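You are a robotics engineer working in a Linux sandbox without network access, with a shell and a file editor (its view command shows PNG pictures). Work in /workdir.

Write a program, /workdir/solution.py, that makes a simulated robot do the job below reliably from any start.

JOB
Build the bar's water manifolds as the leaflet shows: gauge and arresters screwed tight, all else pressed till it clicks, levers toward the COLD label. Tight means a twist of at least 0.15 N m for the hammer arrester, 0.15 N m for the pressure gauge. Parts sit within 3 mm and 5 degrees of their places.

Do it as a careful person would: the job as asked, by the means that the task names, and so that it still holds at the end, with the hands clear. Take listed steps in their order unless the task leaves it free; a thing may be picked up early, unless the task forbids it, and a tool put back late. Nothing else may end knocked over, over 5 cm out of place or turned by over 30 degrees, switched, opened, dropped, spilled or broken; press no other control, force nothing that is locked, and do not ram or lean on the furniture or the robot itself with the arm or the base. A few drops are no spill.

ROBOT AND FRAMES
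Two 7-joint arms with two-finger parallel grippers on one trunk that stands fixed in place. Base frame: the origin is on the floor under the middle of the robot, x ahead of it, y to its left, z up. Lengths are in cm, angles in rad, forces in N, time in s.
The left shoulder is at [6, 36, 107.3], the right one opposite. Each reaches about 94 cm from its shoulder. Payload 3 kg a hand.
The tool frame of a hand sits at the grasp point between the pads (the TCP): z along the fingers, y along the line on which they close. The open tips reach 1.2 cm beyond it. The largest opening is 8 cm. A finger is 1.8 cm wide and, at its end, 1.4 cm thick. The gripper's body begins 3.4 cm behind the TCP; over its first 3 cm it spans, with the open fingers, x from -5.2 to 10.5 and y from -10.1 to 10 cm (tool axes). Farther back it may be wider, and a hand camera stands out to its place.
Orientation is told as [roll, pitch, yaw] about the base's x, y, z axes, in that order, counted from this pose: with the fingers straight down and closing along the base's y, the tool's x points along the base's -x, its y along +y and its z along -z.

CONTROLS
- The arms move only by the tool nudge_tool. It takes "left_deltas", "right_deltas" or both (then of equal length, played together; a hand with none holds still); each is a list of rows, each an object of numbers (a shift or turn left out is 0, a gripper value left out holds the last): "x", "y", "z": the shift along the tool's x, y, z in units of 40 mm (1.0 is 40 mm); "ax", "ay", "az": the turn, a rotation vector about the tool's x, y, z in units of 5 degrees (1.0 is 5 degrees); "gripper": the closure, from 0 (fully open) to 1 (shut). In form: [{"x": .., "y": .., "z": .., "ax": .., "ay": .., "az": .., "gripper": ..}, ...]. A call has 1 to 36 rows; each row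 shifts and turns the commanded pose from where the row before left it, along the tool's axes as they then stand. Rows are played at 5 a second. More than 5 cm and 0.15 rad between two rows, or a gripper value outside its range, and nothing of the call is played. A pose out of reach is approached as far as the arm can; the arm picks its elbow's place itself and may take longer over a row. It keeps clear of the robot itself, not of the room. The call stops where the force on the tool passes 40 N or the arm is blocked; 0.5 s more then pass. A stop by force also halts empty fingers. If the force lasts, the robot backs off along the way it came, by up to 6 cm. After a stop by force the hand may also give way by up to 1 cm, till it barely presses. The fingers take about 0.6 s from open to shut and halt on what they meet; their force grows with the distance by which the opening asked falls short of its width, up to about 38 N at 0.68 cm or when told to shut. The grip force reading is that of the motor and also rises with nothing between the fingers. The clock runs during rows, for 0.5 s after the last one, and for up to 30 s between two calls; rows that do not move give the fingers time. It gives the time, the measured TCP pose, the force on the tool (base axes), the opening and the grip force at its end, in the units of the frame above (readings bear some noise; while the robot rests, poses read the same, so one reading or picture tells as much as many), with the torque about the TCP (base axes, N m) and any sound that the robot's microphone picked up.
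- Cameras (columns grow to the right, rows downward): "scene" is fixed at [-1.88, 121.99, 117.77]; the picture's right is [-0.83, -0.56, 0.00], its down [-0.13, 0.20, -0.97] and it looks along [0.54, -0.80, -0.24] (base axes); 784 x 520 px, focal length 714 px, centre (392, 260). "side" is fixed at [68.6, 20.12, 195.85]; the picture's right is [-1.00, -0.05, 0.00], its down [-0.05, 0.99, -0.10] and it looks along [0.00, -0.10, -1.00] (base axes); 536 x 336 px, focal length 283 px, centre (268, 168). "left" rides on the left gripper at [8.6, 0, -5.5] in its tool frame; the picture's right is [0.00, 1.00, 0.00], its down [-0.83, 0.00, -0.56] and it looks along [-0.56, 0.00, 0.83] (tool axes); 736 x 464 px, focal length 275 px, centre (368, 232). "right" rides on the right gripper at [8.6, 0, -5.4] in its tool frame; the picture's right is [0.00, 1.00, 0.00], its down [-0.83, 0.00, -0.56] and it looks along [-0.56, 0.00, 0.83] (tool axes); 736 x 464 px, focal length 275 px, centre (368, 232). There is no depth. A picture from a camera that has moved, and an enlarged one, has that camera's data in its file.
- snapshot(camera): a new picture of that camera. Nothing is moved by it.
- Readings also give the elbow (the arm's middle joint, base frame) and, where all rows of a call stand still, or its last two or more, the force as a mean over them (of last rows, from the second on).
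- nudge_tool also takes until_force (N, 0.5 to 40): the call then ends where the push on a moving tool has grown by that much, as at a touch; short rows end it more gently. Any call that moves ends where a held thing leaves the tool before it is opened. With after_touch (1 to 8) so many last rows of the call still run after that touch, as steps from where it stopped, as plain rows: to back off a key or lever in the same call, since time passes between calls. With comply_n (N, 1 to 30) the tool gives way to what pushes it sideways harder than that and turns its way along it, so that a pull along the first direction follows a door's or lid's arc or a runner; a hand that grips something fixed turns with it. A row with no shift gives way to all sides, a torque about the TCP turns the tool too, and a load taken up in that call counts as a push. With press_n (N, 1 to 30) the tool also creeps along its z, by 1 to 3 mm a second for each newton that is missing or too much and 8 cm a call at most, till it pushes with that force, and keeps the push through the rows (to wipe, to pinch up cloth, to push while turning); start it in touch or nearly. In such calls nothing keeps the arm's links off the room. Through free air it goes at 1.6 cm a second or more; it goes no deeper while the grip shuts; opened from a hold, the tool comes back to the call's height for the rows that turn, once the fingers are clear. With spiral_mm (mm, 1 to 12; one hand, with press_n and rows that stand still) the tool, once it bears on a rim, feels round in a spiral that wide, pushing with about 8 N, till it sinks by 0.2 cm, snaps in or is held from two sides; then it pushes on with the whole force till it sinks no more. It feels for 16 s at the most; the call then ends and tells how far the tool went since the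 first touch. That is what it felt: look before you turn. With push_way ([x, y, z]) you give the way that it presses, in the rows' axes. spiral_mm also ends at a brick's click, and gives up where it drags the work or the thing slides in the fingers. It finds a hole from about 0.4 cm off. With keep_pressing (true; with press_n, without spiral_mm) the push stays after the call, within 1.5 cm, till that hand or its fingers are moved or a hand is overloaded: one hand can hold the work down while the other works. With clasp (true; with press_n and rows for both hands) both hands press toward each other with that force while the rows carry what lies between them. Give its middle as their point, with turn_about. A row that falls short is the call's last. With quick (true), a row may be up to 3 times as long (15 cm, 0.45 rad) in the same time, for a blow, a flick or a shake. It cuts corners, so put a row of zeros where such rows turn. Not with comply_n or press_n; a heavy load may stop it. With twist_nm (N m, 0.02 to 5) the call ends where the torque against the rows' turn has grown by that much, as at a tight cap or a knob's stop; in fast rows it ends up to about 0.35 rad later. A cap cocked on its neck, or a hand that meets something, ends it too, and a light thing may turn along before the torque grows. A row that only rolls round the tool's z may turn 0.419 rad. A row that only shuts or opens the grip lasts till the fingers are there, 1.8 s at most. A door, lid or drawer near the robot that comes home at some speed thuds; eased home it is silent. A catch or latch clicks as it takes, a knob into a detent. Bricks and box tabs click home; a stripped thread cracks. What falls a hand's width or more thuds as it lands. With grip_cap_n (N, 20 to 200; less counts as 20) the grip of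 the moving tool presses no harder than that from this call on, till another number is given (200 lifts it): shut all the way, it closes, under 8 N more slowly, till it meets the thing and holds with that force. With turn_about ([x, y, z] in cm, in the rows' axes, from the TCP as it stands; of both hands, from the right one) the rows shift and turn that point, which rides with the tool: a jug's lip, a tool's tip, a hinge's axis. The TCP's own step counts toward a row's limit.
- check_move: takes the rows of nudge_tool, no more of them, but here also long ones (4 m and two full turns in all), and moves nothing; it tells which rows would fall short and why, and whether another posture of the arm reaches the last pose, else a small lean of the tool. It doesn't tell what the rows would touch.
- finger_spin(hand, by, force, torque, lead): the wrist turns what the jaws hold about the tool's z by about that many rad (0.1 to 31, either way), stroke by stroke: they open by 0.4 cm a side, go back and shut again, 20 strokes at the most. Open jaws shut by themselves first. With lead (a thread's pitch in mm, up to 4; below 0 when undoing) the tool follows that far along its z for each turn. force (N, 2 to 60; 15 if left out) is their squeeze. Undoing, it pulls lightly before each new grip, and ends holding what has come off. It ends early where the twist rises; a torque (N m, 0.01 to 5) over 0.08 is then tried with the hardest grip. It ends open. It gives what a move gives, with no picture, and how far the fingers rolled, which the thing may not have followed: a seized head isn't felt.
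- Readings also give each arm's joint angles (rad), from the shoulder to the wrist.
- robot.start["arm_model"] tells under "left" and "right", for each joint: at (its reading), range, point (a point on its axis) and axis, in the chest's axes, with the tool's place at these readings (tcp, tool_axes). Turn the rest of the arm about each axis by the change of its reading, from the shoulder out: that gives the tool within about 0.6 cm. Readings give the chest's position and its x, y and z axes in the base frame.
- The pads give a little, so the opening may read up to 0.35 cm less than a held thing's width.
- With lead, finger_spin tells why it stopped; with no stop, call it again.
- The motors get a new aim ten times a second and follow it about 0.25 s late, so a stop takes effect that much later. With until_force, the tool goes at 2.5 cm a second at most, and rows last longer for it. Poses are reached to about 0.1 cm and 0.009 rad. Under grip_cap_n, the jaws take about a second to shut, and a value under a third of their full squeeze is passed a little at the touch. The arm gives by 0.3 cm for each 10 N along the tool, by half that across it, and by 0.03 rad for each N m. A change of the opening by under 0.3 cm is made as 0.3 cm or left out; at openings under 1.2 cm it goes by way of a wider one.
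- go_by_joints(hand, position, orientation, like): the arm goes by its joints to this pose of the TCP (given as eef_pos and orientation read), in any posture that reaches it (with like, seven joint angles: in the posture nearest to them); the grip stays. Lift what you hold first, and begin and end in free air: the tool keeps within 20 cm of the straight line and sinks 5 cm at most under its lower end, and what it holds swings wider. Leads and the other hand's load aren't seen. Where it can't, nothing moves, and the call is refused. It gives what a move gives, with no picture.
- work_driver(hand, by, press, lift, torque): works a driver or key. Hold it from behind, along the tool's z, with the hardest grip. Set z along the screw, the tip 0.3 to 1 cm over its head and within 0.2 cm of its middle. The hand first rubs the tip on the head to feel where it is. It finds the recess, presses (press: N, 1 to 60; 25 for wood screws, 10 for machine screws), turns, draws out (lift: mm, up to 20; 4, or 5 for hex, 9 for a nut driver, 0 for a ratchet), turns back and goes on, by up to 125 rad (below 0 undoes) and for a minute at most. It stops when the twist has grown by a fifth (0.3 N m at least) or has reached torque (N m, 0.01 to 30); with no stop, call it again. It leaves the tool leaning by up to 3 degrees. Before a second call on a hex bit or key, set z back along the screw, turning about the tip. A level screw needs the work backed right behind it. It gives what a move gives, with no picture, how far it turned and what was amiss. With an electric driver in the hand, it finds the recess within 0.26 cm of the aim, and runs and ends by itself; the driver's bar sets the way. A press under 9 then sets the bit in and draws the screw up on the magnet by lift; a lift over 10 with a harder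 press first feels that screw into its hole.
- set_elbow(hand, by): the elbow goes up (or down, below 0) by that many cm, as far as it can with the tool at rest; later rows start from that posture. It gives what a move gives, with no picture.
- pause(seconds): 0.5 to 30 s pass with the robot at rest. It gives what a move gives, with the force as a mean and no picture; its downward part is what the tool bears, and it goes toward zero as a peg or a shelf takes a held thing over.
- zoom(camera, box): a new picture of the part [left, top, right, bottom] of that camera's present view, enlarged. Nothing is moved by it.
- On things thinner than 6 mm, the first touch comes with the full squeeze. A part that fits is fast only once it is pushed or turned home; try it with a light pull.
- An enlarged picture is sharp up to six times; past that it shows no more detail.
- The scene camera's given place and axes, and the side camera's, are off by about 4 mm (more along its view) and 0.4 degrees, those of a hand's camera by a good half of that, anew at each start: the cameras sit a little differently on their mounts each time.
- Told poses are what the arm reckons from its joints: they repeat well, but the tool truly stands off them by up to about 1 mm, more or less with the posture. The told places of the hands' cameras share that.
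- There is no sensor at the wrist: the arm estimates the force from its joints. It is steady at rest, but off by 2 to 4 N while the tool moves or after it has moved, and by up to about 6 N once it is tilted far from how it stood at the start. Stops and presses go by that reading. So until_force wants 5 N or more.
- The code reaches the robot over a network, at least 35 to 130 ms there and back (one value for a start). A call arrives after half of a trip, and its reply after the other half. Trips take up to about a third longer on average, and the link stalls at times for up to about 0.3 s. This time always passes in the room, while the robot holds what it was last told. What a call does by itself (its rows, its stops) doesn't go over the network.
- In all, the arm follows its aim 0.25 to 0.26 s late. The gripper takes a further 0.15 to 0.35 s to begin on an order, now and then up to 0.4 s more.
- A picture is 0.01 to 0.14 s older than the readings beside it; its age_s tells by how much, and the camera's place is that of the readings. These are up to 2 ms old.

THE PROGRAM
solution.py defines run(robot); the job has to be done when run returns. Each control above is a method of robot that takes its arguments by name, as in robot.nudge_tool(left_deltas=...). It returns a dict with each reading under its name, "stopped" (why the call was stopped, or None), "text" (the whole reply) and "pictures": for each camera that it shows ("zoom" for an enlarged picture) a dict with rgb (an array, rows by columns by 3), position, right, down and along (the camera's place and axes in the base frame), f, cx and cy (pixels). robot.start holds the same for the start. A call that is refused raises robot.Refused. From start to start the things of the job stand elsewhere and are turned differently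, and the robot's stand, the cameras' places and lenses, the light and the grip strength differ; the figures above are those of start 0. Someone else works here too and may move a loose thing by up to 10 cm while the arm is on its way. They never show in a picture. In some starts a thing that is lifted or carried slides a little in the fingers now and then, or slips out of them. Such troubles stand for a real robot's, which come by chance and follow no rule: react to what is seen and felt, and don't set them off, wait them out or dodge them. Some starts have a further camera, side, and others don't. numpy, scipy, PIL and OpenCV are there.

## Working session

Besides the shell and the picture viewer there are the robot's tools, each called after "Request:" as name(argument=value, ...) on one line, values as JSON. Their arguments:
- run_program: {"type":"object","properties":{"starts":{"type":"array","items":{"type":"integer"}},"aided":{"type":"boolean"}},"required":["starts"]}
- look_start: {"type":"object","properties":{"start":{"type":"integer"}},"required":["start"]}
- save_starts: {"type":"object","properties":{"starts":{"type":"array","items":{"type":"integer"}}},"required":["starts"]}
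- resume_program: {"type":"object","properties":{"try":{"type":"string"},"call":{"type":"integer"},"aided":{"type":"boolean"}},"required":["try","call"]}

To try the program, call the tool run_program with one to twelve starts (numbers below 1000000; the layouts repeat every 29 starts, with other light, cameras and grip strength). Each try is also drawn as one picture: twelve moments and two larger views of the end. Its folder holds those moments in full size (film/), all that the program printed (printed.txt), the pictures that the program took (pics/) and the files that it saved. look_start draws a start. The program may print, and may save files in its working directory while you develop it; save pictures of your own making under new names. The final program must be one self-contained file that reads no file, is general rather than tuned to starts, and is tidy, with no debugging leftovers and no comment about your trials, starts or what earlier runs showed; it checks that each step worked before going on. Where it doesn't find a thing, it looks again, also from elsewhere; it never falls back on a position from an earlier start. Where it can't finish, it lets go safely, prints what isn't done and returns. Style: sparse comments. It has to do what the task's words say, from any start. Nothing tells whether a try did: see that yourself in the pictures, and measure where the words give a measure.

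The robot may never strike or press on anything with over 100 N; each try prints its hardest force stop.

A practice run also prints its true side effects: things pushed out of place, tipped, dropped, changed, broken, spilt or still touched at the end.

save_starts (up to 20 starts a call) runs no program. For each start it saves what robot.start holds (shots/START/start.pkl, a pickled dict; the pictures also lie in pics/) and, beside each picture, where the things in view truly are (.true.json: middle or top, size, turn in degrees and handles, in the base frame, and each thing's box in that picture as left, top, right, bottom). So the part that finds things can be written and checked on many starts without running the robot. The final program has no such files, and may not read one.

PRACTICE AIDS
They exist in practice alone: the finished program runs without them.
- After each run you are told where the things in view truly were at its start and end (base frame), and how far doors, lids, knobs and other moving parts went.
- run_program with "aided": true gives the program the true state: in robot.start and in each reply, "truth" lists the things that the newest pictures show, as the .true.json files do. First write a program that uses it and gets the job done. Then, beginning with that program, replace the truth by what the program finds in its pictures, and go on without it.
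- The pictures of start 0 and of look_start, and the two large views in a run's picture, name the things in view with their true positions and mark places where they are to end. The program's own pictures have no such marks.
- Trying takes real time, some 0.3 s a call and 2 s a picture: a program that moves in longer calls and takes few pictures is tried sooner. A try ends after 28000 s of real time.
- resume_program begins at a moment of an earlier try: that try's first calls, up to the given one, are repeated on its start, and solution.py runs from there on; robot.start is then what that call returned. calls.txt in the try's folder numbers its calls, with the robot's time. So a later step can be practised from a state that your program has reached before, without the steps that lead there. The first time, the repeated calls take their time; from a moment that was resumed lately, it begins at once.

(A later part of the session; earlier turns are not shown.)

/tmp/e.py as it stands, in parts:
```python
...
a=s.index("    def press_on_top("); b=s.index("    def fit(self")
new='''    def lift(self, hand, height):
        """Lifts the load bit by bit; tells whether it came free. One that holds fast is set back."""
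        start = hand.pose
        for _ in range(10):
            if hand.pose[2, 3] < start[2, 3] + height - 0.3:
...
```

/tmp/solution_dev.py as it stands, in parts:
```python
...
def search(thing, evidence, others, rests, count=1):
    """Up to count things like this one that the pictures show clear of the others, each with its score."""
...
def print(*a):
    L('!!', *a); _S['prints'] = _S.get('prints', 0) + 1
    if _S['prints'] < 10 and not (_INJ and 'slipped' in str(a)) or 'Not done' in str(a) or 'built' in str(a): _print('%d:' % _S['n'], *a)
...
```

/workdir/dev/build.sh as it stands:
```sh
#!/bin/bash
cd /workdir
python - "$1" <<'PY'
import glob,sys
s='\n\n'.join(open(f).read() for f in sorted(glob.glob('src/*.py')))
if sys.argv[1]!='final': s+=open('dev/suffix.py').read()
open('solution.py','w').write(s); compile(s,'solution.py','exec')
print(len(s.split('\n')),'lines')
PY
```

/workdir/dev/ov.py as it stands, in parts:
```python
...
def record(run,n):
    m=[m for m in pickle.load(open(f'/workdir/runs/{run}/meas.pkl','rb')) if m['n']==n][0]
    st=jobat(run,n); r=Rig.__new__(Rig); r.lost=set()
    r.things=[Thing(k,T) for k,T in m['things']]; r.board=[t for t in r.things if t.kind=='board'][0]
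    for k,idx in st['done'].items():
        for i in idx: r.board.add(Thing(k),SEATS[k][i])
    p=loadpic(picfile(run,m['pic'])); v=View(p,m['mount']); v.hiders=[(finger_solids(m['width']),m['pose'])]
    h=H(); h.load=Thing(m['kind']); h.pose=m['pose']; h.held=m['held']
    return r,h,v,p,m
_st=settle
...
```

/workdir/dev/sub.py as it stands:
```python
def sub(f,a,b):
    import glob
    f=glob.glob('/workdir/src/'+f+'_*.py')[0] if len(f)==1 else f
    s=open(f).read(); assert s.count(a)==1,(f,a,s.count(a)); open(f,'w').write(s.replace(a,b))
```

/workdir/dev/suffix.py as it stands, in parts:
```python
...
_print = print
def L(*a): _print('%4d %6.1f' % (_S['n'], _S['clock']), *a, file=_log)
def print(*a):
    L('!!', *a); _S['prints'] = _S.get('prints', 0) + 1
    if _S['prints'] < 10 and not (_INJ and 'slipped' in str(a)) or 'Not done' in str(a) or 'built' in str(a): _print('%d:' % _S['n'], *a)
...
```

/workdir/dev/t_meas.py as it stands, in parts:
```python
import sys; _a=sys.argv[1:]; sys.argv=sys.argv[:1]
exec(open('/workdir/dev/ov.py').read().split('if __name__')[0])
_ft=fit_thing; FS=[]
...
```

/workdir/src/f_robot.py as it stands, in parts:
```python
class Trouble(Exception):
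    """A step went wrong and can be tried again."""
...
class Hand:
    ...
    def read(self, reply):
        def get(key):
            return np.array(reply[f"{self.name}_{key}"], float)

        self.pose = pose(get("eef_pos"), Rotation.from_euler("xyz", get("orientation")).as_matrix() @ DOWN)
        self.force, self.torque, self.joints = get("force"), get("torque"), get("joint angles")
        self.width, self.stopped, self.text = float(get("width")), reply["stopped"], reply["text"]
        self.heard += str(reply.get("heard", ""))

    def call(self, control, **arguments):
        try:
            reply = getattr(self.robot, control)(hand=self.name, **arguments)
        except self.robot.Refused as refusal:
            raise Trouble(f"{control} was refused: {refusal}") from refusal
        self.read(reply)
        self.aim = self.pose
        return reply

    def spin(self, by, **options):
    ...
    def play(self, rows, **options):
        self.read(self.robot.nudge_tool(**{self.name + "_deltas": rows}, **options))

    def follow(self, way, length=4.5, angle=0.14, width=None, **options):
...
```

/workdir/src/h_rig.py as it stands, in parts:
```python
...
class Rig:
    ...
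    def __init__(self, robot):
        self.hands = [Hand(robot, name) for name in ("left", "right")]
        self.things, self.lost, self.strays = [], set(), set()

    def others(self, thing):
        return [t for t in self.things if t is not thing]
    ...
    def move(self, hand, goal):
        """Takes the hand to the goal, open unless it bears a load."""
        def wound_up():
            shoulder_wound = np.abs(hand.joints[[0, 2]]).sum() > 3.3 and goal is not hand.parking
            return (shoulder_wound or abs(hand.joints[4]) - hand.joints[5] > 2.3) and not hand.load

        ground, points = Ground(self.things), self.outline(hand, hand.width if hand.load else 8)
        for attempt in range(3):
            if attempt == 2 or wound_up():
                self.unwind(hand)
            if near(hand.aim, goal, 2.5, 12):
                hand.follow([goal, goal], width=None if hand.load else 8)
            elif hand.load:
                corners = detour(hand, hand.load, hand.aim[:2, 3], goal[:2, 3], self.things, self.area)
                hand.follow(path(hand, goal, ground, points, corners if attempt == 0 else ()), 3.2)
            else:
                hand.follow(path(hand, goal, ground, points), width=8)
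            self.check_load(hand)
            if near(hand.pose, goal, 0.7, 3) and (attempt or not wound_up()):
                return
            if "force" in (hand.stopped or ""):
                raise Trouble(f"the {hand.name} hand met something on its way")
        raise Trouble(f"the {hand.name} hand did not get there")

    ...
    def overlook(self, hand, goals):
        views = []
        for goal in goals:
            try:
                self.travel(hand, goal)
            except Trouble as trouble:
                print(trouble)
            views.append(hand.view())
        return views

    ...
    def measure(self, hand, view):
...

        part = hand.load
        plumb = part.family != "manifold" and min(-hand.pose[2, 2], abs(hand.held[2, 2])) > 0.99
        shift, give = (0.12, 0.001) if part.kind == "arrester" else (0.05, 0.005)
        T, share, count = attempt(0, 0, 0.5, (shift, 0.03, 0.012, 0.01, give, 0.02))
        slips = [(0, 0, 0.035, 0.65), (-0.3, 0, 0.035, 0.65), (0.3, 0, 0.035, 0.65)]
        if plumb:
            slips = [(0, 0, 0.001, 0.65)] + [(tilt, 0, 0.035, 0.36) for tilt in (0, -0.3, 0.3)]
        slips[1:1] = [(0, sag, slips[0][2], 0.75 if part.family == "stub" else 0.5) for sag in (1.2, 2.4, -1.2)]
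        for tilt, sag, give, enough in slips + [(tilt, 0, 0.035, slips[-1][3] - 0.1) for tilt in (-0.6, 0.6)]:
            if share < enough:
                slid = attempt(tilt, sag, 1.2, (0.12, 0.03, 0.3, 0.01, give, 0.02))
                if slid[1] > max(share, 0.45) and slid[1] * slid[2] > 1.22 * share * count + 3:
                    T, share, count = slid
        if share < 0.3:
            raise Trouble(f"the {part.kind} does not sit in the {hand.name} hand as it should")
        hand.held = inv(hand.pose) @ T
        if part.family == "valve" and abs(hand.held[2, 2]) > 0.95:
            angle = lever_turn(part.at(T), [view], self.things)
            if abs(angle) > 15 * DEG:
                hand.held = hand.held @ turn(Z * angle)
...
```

```bash
cd /workdir; python - <<'E'
exec(open('/workdir/dev/sub.py').read())
sub('h','''        slips[1:1] = [(0, sag, slips[0][2], 0.75 if part.family == "stub" else 0.5) for sag in (1.2, 2.4, -1.2)]
''','''        pinched = hand.width < hand.girth - 0.1
        slips[1:1] = [(0, sag, slips[0][2], 0.5 + 0.4 * pinched) for sag in (1.2, 2.4, -1.2)]
''')
sub('h','''slid[1] * slid[2] > 1.22 * share * count + 3:''','''slid[1] * slid[2] > (1.05 if pinched and sag else 1.22) * share * count + 3:''')
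sub('/workdir/dev/ov.py',"h.held=m['held']\n","h.held=m['held']; h.width=m['width']; h.name='x'; h.girth=1.8 if 'stub' in m['kind'] and 1.6<h.width<1.7 else h.width\n")
E
python dev/t_meas.py stub '030_start52' | cut -c1-200; python - <<'E'
import re,glob
# how often does the opening shrink by over 0.1 between take and measure
for f in sorted(glob.glob('/workdir/runs/0[23][8903]*/log.txt')):
    g=None;w=None;prev=None;kind=''
    for l in open(f):
        x=re.search(r'MOVE \w+ (?:cold |hot )?(\w+)',l)
        if x: kind=x[1]; g=None; seen=False
        x=re.search(r'nudge_ \w (\d+) .* w (\S+)',l)
        if x:
            w=float(x[2])
            if g is None and x[1]=='1' and prev and prev-w>0.4: g=w
            prev=w
        if 'in hand' in l and g and w<g-0.1: print(f[14:26],l[:5],kind,g,w,l[20:].strip()[:140])
E
```

```text
030_start52 499 cold stub 0.66x53 0.81x51 0.78x55 0.59x69 D [-0.05  0.06  1.53] [ 0.  -0.  -0.1] err [ 0.13 -0.04 -0.  ] 0 
030_start52 549 cold stub 0.61x54 0.58x52 0.70x53 0.70x54 0.54x70 D [-0.    0.03  1.5 ] [-1.1  0.   0. ] err [ 0.11 -0.05 -0.03] 2 
030_start52 553 cold stub 0.60x53 0.78x51 0.75x53 0.80x51 0.56x70 D [-0.02  0.01  1.5 ] [-0.6 -0.   0.1] err [ 0.04  0.04 -0.03] 2 
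030_start52 557 cold stub 0.61x57 0.91x57 D [-0.08 -0.04  1.54] [-1.  -0.   0.4] err [ 0.06 -0.   -0.02] 1 
030_start52 587 hot stub 0.50x55 0.71x54 D [0.13 0.03 0.63] [-0.6  0.   0.1] err [ 0.04 -0.07  0.06] 1 
stub 12 share 0.74 min 0.50 [ 0.06 -0.02  0.  ] [0.05 0.03 0.06]
030_start52/  499  stub 1.78 1.65 nd 0.66x53 [-0.02  0.06 -0.  ] [ 0.04 -0.16 -0.12] TRUE [ 0.12  0.   -1.52] tilt 0/0
030_start52/  549  stub 1.78 1.65 nd 0.61x54 0.58x52 [ 0.01  0.03 -0.  ] [-0.91 -0.    0.02] TRUE [ 0.11 -0.02 -1.47] tilt 2/1
030_start52/  553  stub 1.78 1.65 nd 0.60x53 0.78x51 [-0.    0.01 -0.  ] [-0.23 -0.04 -0.03] TRUE [ 0.02 -0.07 -1.48] tilt 2/1
030_start52/  557  stub 1.78 1.65 nd 0.61x57 0.91x57 [-0.08 -0.04  1.54] [-1.   -0.03  0.38] TRUE [ 0.06 -0.02  0.02] tilt 1/1
030_start52/  559  stub 1.78 1.65 nd 0.95x60 [ 0.02 -0.01  0.01] [-0.09 -0.79  0.46] TRUE [0.12 0.01 0.08] tilt 2/1
```

```bash
cd /workdir; cat > /tmp/ed.py <<'E'
exec(open('/workdir/dev/sub.py').read())
sub('f','''    def call(self, control, **arguments):
        try:
            reply = getattr(self.robot, control)(hand=self.name, **arguments)
        except self.robot.Refused as refusal:
            raise Trouble(f"{control} was refused: {refusal}") from refusal
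        self.read(reply)
        self.aim = self.pose
        return reply
''','''    def ask(self, control, **arguments):
        try:
            reply = getattr(self.robot, control)(**arguments)
        except self.robot.Refused as refusal:
            raise Trouble(f"{control} was refused: {refusal}") from refusal
        self.read(reply)
        return reply

    def call(self, control, **arguments):
        reply = self.ask(control, hand=self.name, **arguments)
        self.aim = self.pose
        return reply
''')
sub('f','''        self.read(self.robot.nudge_tool(**{self.name + "_deltas": rows}, **options))
''','''        self.ask("nudge_tool", **{self.name + "_deltas": rows}, **options)
''')
sub('f','''        self.width, self.stopped, self.text = float(get("width")), reply["stopped"], reply["text"]
''','''        self.width, self.stopped = float(get("width")), reply["stopped"] or ""
''')
sub('h','''(hand.stopped or "")''','hand.stopped')
sub('i','''(hand.stopped or "")''','hand.stopped')
sub('h','''        self.things, self.lost, self.strays = [], set(), set()
''','''        self.things, self.lost, self.strays = [], set(), set()
        self.leaflet = self.board = self.rack = self.evidence = self.area = None
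''')
sub('i','''        except Trouble as trouble:
            print(trouble)
    flaws''','''        except Exception as trouble:
            print(trouble)
    flaws''')
sub('/workdir/dev/suffix.py','''    L('!!', *a);''','''    if isinstance(a[0], Exception) and not isinstance(a[0], Trouble): L(traceback.format_exc()); _print(traceback.format_exc()[-600:])
    L('!!', *a);''')
E
python /tmp/ed.py; grep -n "\.text" src/*.py; dev/build.sh
```

```text
2143 lines
```

Request:
run_program(starts=[29,32,37,41,43,50,51,56,57], aided=true)

```text
start 29: the program ran to its end; ended at 1313 s after 518 calls; force stops 0; side effects: none; picture: runs/035_start29/film.png
truly, at the start (base frame, cm): manifold board middle [78.4, 3.1, 75.3], turned -87.0 degrees; hot manifold middle [94.2, 37.9, 75.8], turned -3.0 degrees; hot valve middle [60.2, 33.0, 75.1], turned -156.0 degrees; pipe stub middle [80.7, -24.0, 79.0], turned -115.0 degrees; hot valve middle [71.8, 28.6, 75.1], turned 70.0 degrees; pipe stub middle [72.7, -26.8, 79.0], turned -115.0 degrees; hot valve middle [80.0, 29.0, 75.1], turned -178.0 degrees; pipe stub middle [75.6, -34.8, 79.0], turned -115.0 degrees; hammer arrester middle [62.7, -17.4, 75.3], turned -77.0 degrees; cold manifold middle [61.9, 9.1, 77.3], turned 97.0 degrees; cold valve middle [79.7, 60.0, 75.1], turned -48.0 degrees; pipe stub middle [75.3, -21.4, 79.0], turned -115.0 degrees; cold valve middle [65.3, 43.4, 75.1], turned -98.0 degrees; pipe stub middle [78.1, -29.4, 79.0], turned -115.0 degrees; cold valve middle [90.1, 50.1, 75.1], turned 59.0 degrees; pipe stub middle [70.1, -32.2, 79.0], turned -115.0 degrees
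truly, at the end (base frame, cm): manifold board middle [64.6, 3.1, 75.3], turned -87.0 degrees; hot manifold middle [68.7, 0.1, 79.1], turned -87.0 degrees; hot valve middle [67.7, 8.8, 83.4], turned -88.0 degrees; pipe stub middle [68.3, 8.8, 88.6], turned -117.0 degrees; hot valve middle [68.2, -2.2, 83.4], turned -89.0 degrees; pipe stub middle [68.6, 3.3, 88.6], turned -117.0 degrees; hot valve middle [67.9, 3.3, 83.4], turned -86.0 degrees; pipe stub middle [68.8, -2.2, 88.6], turned -117.0 degrees; hammer arrester middle [69.1, -8.9, 84.5], turned 91.0 degrees; cold manifold middle [60.6, 2.9, 79.1], turned -87.0 degrees; cold valve middle [59.9, 2.9, 83.4], turned -87.0 degrees; pipe stub middle [60.6, 2.9, 88.6], turned -117.0 degrees; cold valve middle [59.7, 8.4, 83.4], turned -86.0 degrees; pipe stub middle [60.8, -2.6, 88.6], turned -117.0 degrees; cold valve middle [60.2, -2.6, 83.4], turned -88.0 degrees; pipe stub middle [60.3, 8.4, 88.6], turned -117.0 degrees
50: the cold manifold has to go the other way round
516: Both manifolds are built.
calls 516 clock 1313 real 1187 cpu 45

start 32: the program ran to its end; ended at 1292 s after 472 calls; force stops 0; side effects: none; picture: runs/035_start32/film.png
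truly, at the start (base frame, cm): manifold board middle [70.5, -5.7, 75.3], turned -88.0 degrees; hot manifold middle [86.0, 33.5, 75.8], turned -54.0 degrees; hot valve middle [85.8, -7.3, 75.1], turned 20.0 degrees; pipe stub middle [82.5, -33.4, 79.0], turned -70.0 degrees; hot valve middle [49.5, -6.6, 75.1], turned -41.0 degrees; pipe stub middle [78.9, -41.1, 79.0], turned -70.0 degrees; hot valve middle [61.4, 26.3, 75.1], turned 27.0 degrees; pipe stub middle [86.5, -44.7, 79.0], turned -70.0 degrees; hammer arrester middle [64.4, -34.3, 75.3], turned -50.0 degrees; cold manifold middle [56.3, -6.5, 77.3], turned -89.0 degrees; cold valve middle [50.9, 24.7, 75.1], turned 160.0 degrees; pipe stub middle [76.8, -35.4, 79.0], turned -70.0 degrees; cold valve middle [60.5, 17.5, 75.1], turned 81.0 degrees; pipe stub middle [84.5, -39.0, 79.0], turned -70.0 degrees; cold valve middle [53.6, 37.8, 75.1], turned 78.0 degrees; pipe stub middle [80.9, -46.7, 79.0], turned -70.0 degrees
truly, at the end (base frame, cm): manifold board middle [70.3, -5.8, 75.3], turned -89.0 degrees; hot manifold middle [74.3, -9.0, 79.1], turned -89.0 degrees; hot valve middle [73.6, -0.3, 83.4], turned -87.0 degrees; pipe stub middle [74.3, -5.8, 88.6], turned -74.0 degrees; hot valve middle [73.7, -5.8, 83.4], turned -88.0 degrees; pipe stub middle [74.4, -11.3, 88.6], turned -75.0 degrees; hot valve middle [73.8, -11.3, 83.4], turned -90.0 degrees; pipe stub middle [74.3, -0.3, 88.6], turned -75.0 degrees; hammer arrester middle [66.5, -18.1, 84.5], turned -89.0 degrees; cold manifold middle [66.3, -5.9, 79.1], turned -89.0 degrees; cold valve middle [65.7, -5.9, 83.4], turned -87.0 degrees; pipe stub middle [66.4, -11.4, 88.6], turned -74.0 degrees; cold valve middle [65.8, -11.4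, 83.4], turned -90.0 degrees; pipe stub middle [66.3, -5.9, 88.6], turned -74.0 degrees; cold valve middle [65.6, -0.4, 83.4], turned -88.0 degrees; pipe stub middle [66.2, -0.4, 88.6], turned -74.0 degrees
470: Both manifolds are built.
calls 470 clock 1292 real 1142 cpu 40

start 37: the program ran to its end; ended at 1303 s after 533 calls; force stops 0; side effects: none; picture: runs/035_start37/film.png
truly, at the start (base frame, cm): manifold board middle [73.2, 14.9, 75.3], turned -86.0 degrees; hot manifold middle [65.5, 58.3, 75.8], turned 95.0 degrees; hot valve middle [90.8, 44.0, 75.1], turned 48.0 degrees; pipe stub middle [87.6, -15.7, 79.0], turned -115.0 degrees; hot valve middle [80.3, 52.1, 75.1], turned 17.0 degrees; pipe stub middle [79.7, -18.6, 79.0], turned -115.0 degrees; hot valve middle [54.4, 52.5, 75.1], turned -62.0 degrees; pipe stub middle [82.6, -26.6, 79.0], turned -115.0 degrees; hammer arrester middle [60.0, -1.0, 75.3], turned 90.0 degrees; cold manifold middle [51.7, 9.8, 77.3], turned -81.0 degrees; cold valve middle [55.7, 67.5, 75.1], turned 64.0 degrees; pipe stub middle [82.2, -13.2, 79.0], turned -115.0 degrees; cold valve middle [75.1, 42.2, 75.1], turned -136.0 degrees; pipe stub middle [85.1, -21.1, 79.0], turned -115.0 degrees; cold valve middle [52.2, 44.9, 75.1], turned -90.0 degrees; pipe stub middle [77.2, -24.1, 79.0], turned -115.0 degrees
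truly, at the end (base frame, cm): manifold board middle [53.7, 13.6, 75.3], turned -76.0 degrees; hot manifold middle [58.3, 11.4, 79.1], turned -76.0 degrees; hot valve middle [58.3, 9.1, 83.4], turned -78.0 degrees; pipe stub middle [56.2, 19.9, 88.6], turned -105.0 degrees; hot valve middle [56.9, 14.4, 83.4], turned -77.0 degrees; pipe stub middle [57.6, 14.6, 88.6], turned -120.0 degrees; hot valve middle [55.6, 19.8, 83.4], turned -77.0 degrees; pipe stub middle [58.9, 9.2, 88.6], turned -121.0 degrees; hammer arrester middle [52.7, 0.8, 84.5], turned -21.0 degrees; cold manifold middle [49.8, 12.6, 79.1], turned -76.0 degrees; cold valve middle [47.9, 17.8, 83.4], turned -78.0 degrees; pipe stub middle [48.5, 17.9, 88.6], turned -120.0 degrees; cold valve middle [49.2, 12.5, 83.4], turned -75.0 degrees; pipe stub middle [49.8, 12.6, 88.6], turned -121.0 degrees; cold valve middle [50.5, 7.1, 83.4], turned -75.0 degrees; pipe stub middle [51.1, 7.3, 88.6], turned -143.0 degrees
68: the hot manifold slipped out of the left hand
119: the gauge has been moved
121: the gauge has been moved
230: the cold valve slipped out of the left hand
396: the cold stub slipped out of the right hand
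459: the cold stub slipped out of the right hand
531: Both manifolds are built.
calls 531 clock 1303 real 1167 cpu 54

start 41: the program ran to its end; ended at 1421 s after 566 calls; force stops 0; side effects: none; picture: runs/035_start41/film.png
truly, at the start (base frame, cm): manifold board middle [69.0, -2.3, 75.3], turned -89.0 degrees; hot manifold middle [83.0, 9.1, 75.8], turned -90.0 degrees; hot valve middle [72.5, 24.7, 75.1], turned -18.0 degrees; pipe stub middle [78.0, -25.4, 79.0], turned -83.0 degrees; hot valve middle [61.3, 25.7, 75.1], turned -55.0 degrees; pipe stub middle [72.8, -32.2, 79.0], turned -83.0 degrees; hot valve middle [85.4, 38.9, 75.1], turned 36.0 degrees; pipe stub middle [79.6, -37.4, 79.0], turned -83.0 degrees; hammer arrester middle [61.3, -34.3, 75.3], turned 64.0 degrees; cold manifold middle [52.8, 2.3, 77.3], turned -92.0 degrees; cold valve middle [47.6, 21.0, 75.1], turned -91.0 degrees; pipe stub middle [72.1, -26.2, 79.0], turned -83.0 degrees; cold valve middle [62.3, 47.6, 75.1], turned -131.0 degrees; pipe stub middle [78.8, -31.4, 79.0], turned -83.0 degrees; cold valve middle [57.5, 33.1, 75.1], turned -86.0 degrees; pipe stub middle [73.6, -38.1, 79.0], turned -83.0 degrees
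truly, at the end (base frame, cm): manifold board middle [68.8, -2.4, 75.3], turned -89.0 degrees; hot manifold middle [72.8, -5.6, 79.1], turned -89.0 degrees; hot valve middle [72.2, -2.4, 83.4], turned -91.0 degrees; pipe stub middle [72.9, -7.9, 88.6], turned -89.0 degrees; hot valve middle [72.1, 3.1, 83.4], turned -89.0 degrees; pipe stub middle [72.7, 3.1, 88.6], turned -122.0 degrees; hot valve middle [72.2, -7.9, 83.4], turned -88.0 degrees; pipe stub middle [72.8, -2.4, 88.6], turned -90.0 degrees; hammer arrester middle [64.9, -14.7, 84.5], turned -83.0 degrees; cold manifold middle [64.8, -2.5, 79.1], turned -89.0 degrees; cold valve middle [64.2, -2.5, 83.4], turned -91.0 degrees; pipe stub middle [64.8, -2.5, 88.6], turned -90.0 degrees; cold valve middle [64.1, 3.0, 83.4], turned -90.0 degrees; pipe stub middle [64.9, -8.0, 88.6], turned -88.0 degrees; cold valve middle [64.2, -8.0, 83.4], turned -91.0 degrees; pipe stub middle [64.8, 3.0, 88.6], turned -89.0 degrees
146: the arrester slipped out of the right hand
198: the arrester slipped out of the right hand
505: the hot stub slipped out of the right hand
564: Both manifolds are built.
calls 564 clock 1420 real 1260 cpu 62

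start 43: the program ran to its end; ended at 1462 s after 595 calls; force stops 0; side effects: none; picture: runs/035_start43/film.png
truly, at the start (base frame, cm): manifold board middle [70.0, 5.0, 75.3], turned -90.0 degrees; hot manifold middle [86.2, 39.4, 75.8], turned 134.0 degrees; hot valve middle [85.1, 18.3, 75.1], turned 178.0 degrees; pipe stub middle [75.6, -20.2, 79.0], turned -105.0 degrees; hot valve middle [59.5, 51.6, 75.1], turned 96.0 degrees; pipe stub middle [68.2, -24.5, 79.0], turned -105.0 degrees; hot valve middle [65.4, 28.1, 75.1], turned -141.0 degrees; pipe stub middle [72.4, -31.8, 79.0], turned -105.0 degrees; hammer arrester middle [92.8, -29.7, 75.3], turned -97.0 degrees; cold manifold middle [53.0, 23.4, 77.3], turned 104.0 degrees; cold valve middle [85.2, 8.8, 75.1], turned 179.0 degrees; pipe stub middle [69.8, -18.7, 79.0], turned -105.0 degrees; cold valve middle [69.0, 54.1, 75.1], turned 140.0 degrees; pipe stub middle [74.0, -26.0, 79.0], turned -105.0 degrees; cold valve middle [69.6, 34.3, 75.1], turned -73.0 degrees; pipe stub middle [66.7, -30.3, 79.0], turned -105.0 degrees
truly, at the end (base frame, cm): manifold board middle [56.4, 6.9, 75.3], turned -90.0 degrees; hot manifold middle [60.4, 3.6, 79.1], turned -90.0 degrees; hot valve middle [59.8, 6.9, 83.4], turned -92.0 degrees; pipe stub middle [60.4, 6.9, 88.6], turned -105.0 degrees; hot valve middle [59.8, 12.4, 83.4], turned -88.0 degrees; pipe stub middle [60.4, 1.4, 88.6], turned -105.0 degrees; hot valve middle [59.8, 1.4, 83.4], turned -89.0 degrees; pipe stub middle [60.4, 12.4, 88.6], turned -106.0 degrees; hammer arrester middle [52.4, -5.3, 84.5], turned -39.0 degrees; cold manifold middle [52.4, 6.9, 79.1], turned -90.0 degrees; cold valve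 middle [51.8, 1.4, 83.4], turned -89.0 degrees; pipe stub middle [52.4, 12.4, 88.6], turned -105.0 degrees; cold valve middle [51.8, 12.4, 83.4], turned -88.0 degrees; pipe stub middle [52.4, 6.9, 88.6], turned -106.0 degrees; cold valve middle [51.8, 6.9, 83.4], turned -90.0 degrees; pipe stub middle [52.4, 1.4, 88.6], turned -105.0 degrees
95: the cold manifold has to go the other way round
205: the arrester has been moved
207: the arrester has been moved
593: Both manifolds are built.
calls 593 clock 1462 real 1328 cpu 65

start 50: the program ran to its end; ended at 1470 s after 588 calls; force stops 0; side effects: none; picture: runs/035_start50/film.png
truly, at the start (base frame, cm): manifold board middle [71.6, 10.1, 75.3], turned -89.0 degrees; hot manifold middle [85.8, 13.4, 75.8], turned 91.0 degrees; hot valve middle [57.8, 32.4, 75.1], turned -99.0 degrees; pipe stub middle [80.5, -18.2, 79.0], turned -88.0 degrees; hot valve middle [63.1, 40.5, 75.2], turned -160.0 degrees; pipe stub middle [74.7, -24.4, 79.0], turned -88.0 degrees; hot valve middle [68.9, 53.9, 75.1], turned 171.0 degrees; pipe stub middle [80.9, -30.2, 79.0], turned -88.0 degrees; hammer arrester middle [62.7, -11.9, 75.3], turned 10.0 degrees; cold manifold middle [54.4, 7.9, 77.3], turned 101.0 degrees; cold valve middle [87.2, 44.7, 75.1], turned 79.0 degrees; pipe stub middle [74.5, -18.4, 79.0], turned -88.0 degrees; cold valve middle [68.6, 39.4, 75.2], turned -28.0 degrees; pipe stub middle [80.7, -24.2, 79.0], turned -88.0 degrees; cold valve middle [60.4, 50.4, 75.1], turned -54.0 degrees; pipe stub middle [74.9, -30.4, 79.0], turned -88.0 degrees
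truly, at the end (base frame, cm): manifold board middle [54.7, 10.6, 75.3], turned -85.0 degrees; hot manifold middle [59.0, 7.7, 79.1], turned -85.0 degrees; hot valve middle [57.6, 16.4, 83.4], turned -85.0 degrees; pipe stub middle [58.2, 16.4, 88.6], turned -85.0 degrees; hot valve middle [58.6, 5.4, 83.4], turned -83.0 degrees; pipe stub middle [58.7, 10.9, 88.6], turned -85.0 degrees; hot valve middle [58.1, 10.9, 83.4], turned -84.0 degrees; pipe stub middle [59.3, 5.5, 88.6], turned 61.0 degrees; hammer arrester middle [59.8, -1.2, 84.5], turned -76.0 degrees; cold manifold middle [50.7, 10.2, 79.1], turned -85.0 degrees; cold valve middle [50.6, 4.7, 83.4], turned -84.0 degrees; pipe stub middle [50.3, 15.7, 88.6], turned -86.0 degrees; cold valve middle [50.1, 10.1, 83.4], turned -83.0 degrees; pipe stub middle [51.2, 4.7, 88.6], turned -84.0 degrees; cold valve middle [49.6, 15.6, 83.4], turned -85.0 degrees; pipe stub middle [50.8, 10.2, 88.6], turned -85.0 degrees
60: something is in the way under the cold manifold
86: the cold manifold has to go the other way round
95: the cold manifold has been moved
273: the hot valve slipped out of the left hand
347: the hot valve slipped out of the left hand
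482: the hot stub slipped out of the right hand
586: Both manifolds are built.
calls 586 clock 1470 real 1309 cpu 58

start 51: the program ran to its end; ended at 1308 s after 486 calls; force stops 0; side effects: none; picture: runs/035_start51/film.png
truly, at the start (base frame, cm): manifold board middle [65.9, 3.2, 75.3], turned -91.0 degrees; hot manifold middle [91.0, 42.0, 75.8], turned 130.0 degrees; hot valve middle [54.1, 44.8, 75.1], turned 66.0 degrees; pipe stub middle [75.8, -23.9, 79.0], turned -87.0 degrees; hot valve middle [47.4, 26.2, 75.1], turned -58.0 degrees; pipe stub middle [70.1, -30.2, 79.0], turned -87.0 degrees; hot valve middle [86.6, 25.5, 75.1], turned 28.0 degrees; pipe stub middle [76.4, -35.9, 79.0], turned -87.0 degrees; hammer arrester middle [92.8, -19.6, 75.3], turned 147.0 degrees; cold manifold middle [53.5, 5.0, 77.3], turned -90.0 degrees; cold valve middle [47.4, 11.8, 75.1], turned 1.0 degrees; pipe stub middle [69.8, -24.2, 79.0], turned -87.0 degrees; cold valve middle [56.3, 28.8, 75.1], turned -175.0 degrees; pipe stub middle [76.1, -29.9, 79.0], turned -87.0 degrees; cold valve middle [65.6, 42.2, 75.1], turned -36.0 degrees; pipe stub middle [70.4, -36.2, 79.0], turned -87.0 degrees
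truly, at the end (base frame, cm): manifold board middle [62.1, 3.4, 75.3], turned -91.0 degrees; hot manifold middle [66.0, 0.0, 79.1], turned -92.0 degrees; hot valve middle [65.5, 3.3, 83.4], turned -90.0 degrees; pipe stub middle [66.3, 8.8, 88.6], turned -91.0 degrees; hot valve middle [65.6, 8.8, 83.4], turned -91.0 degrees; pipe stub middle [65.9, -2.2, 88.6], turned -92.0 degrees; hot valve middle [65.3, -2.2, 83.4], turned -91.0 degrees; pipe stub middle [66.1, 3.3, 88.6], turned -92.0 degrees; hammer arrester middle [57.8, -8.7, 84.5], turned -44.0 degrees; cold manifold middle [58.1, 3.5, 79.1], turned -91.0 degrees; cold valve middle [57.3, -2.0, 83.4], turned -91.0 degrees; pipe stub middle [58.2, 9.0, 88.6], turned -92.0 degrees; cold valve middle [57.6, 9.0, 83.4], turned -93.0 degrees; pipe stub middle [58.1, 3.5, 88.6], turned -76.0 degrees; cold valve middle [57.5, 3.5, 83.4], turned -91.0 degrees; pipe stub middle [58.0, -2.0, 88.6], turned -91.0 degrees
484: Both manifolds are built.
calls 484 clock 1307 real 1166 cpu 45

start 56: the program ran to its end; ended at 1338 s after 532 calls; force stops 0; side effects: none; picture: runs/035_start56/film.png
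truly, at the start (base frame, cm): manifold board middle [70.0, -5.0, 75.3], turned -90.0 degrees; hot manifold middle [85.4, 28.3, 75.8], turned -15.0 degrees; hot valve middle [48.6, 8.0, 75.1], turned 80.0 degrees; pipe stub middle [77.2, -34.9, 79.0], turned -85.0 degrees; hot valve middle [55.4, 29.3, 75.1], turned 168.0 degrees; pipe stub middle [71.8, -41.4, 79.0], turned -85.0 degrees; hot valve middle [69.8, 27.5, 75.1], turned -6.0 degrees; pipe stub middle [78.3, -46.8, 79.0], turned -85.0 degrees; hammer arrester middle [54.4, -17.8, 75.3], turned 169.0 degrees; cold manifold middle [56.1, 3.4, 77.3], turned 92.0 degrees; cold valve middle [84.0, 5.2, 75.1], turned -89.0 degrees; pipe stub middle [71.2, -35.4, 79.0], turned -85.0 degrees; cold valve middle [71.6, 40.4, 75.1], turned -18.0 degrees; pipe stub middle [77.8, -40.8, 79.0], turned -85.0 degrees; cold valve middle [65.1, 18.6, 75.1], turned 5.0 degrees; pipe stub middle [72.3, -47.3, 79.0], turned -85.0 degrees
truly, at the end (base frame, cm): manifold board middle [69.6, -4.9, 75.3], turned -91.0 degrees; hot manifold middle [73.6, -8.3, 79.1], turned -91.0 degrees; hot valve middle [72.9, -10.5, 83.4], turned -90.0 degrees; pipe stub middle [73.8, 0.5, 88.6], turned -91.0 degrees; hot valve middle [73.0, -5.0, 83.4], turned -90.0 degrees; pipe stub middle [73.5, -10.5, 88.6], turned -92.0 degrees; hot valve middle [73.1, 0.5, 83.4], turned -90.0 degrees; pipe stub middle [73.6, -5.0, 88.6], turned -91.0 degrees; hammer arrester middle [65.4, -17.0, 84.5], turned -80.0 degrees; cold manifold middle [65.6, -4.9, 79.1], turned -91.0 degrees; cold valve middle [65.1, 0.6, 83.4], turned -89.0 degrees; pipe stub middle [65.8, 0.6, 88.6], turned -91.0 degrees; cold valve middle [65.0, -4.8, 83.4],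 turned -91.0 degrees; pipe stub middle [65.5, -10.3, 88.6], turned -76.0 degrees; cold valve middle [64.9, -10.4, 83.4], turned -90.0 degrees; pipe stub middle [65.6, -4.9, 88.6], turned -91.0 degrees
64: the cold manifold has to go the other way round
177: the arrester is not where it was
530: Both manifolds are built.
calls 530 clock 1337 real 1191 cpu 55

start 57: the program ran to its end; ended at 1246 s after 486 calls; force stops 0; side effects: none; picture: runs/035_start57/film.png
truly, at the start (base frame, cm): manifold board middle [75.9, 2.8, 75.3], turned -87.0 degrees; hot manifold middle [68.5, 47.5, 75.8], turned 115.0 degrees; hot valve middle [52.4, 29.5, 75.1], turned 20.0 degrees; pipe stub middle [77.1, -21.9, 79.0], turned -90.0 degrees; hot valve middle [61.7, 29.1, 75.1], turned -107.0 degrees; pipe stub middle [71.1, -27.9, 79.0], turned -90.0 degrees; hot valve middle [76.5, 29.6, 75.1], turned 79.0 degrees; pipe stub middle [77.1, -33.9, 79.0], turned -90.0 degrees; hammer arrester middle [68.7, -43.2, 75.3], turned 147.0 degrees; cold manifold middle [50.9, 1.6, 77.3], turned -91.0 degrees; cold valve middle [59.3, 19.0, 75.1], turned -143.0 degrees; pipe stub middle [71.1, -21.9, 79.0], turned -90.0 degrees; cold valve middle [61.5, 10.5, 75.1], turned -63.0 degrees; pipe stub middle [77.1, -27.9, 79.0], turned -90.0 degrees; cold valve middle [54.8, 53.5, 75.1], turned -69.0 degrees; pipe stub middle [71.1, -33.9, 79.0], turned -90.0 degrees
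truly, at the end (base frame, cm): manifold board middle [60.5, 4.1, 75.3], turned -97.0 degrees; hot manifold middle [64.1, 0.4, 79.1], turned -96.0 degrees; hot valve middle [64.5, 9.1, 83.4], turned -97.0 degrees; pipe stub middle [63.9, -1.8, 88.6], turned -97.0 degrees; hot valve middle [63.9, 3.7, 83.4], turned -96.0 degrees; pipe stub middle [65.1, 9.1, 88.6], turned -97.0 degrees; hot valve middle [63.2, -1.8, 83.4], turned -96.0 degrees; pipe stub middle [64.5, 3.6, 88.6], turned -97.0 degrees; hammer arrester middle [55.1, -7.6, 84.5], turned -129.0 degrees; cold manifold middle [56.6, 4.5, 79.1], turned -97.0 degrees; cold valve middle [56.6, 10.1, 83.4], turned -98.0 degrees; pipe stub middle [57.2, 10.0, 88.6], turned -97.0 degrees; cold valve middle [55.9, 4.6, 83.4], turned -96.0 degrees; pipe stub middle [55.9, -0.9, 88.6], turned -97.0 degrees; cold valve middle [55.3, -0.9, 83.4], turned -96.0 degrees; pipe stub middle [56.6, 4.5, 88.6], turned -52.0 degrees
33: the cold manifold has been moved
484: Both manifolds are built.
calls 484 clock 1245 real 1115 cpu 49
```

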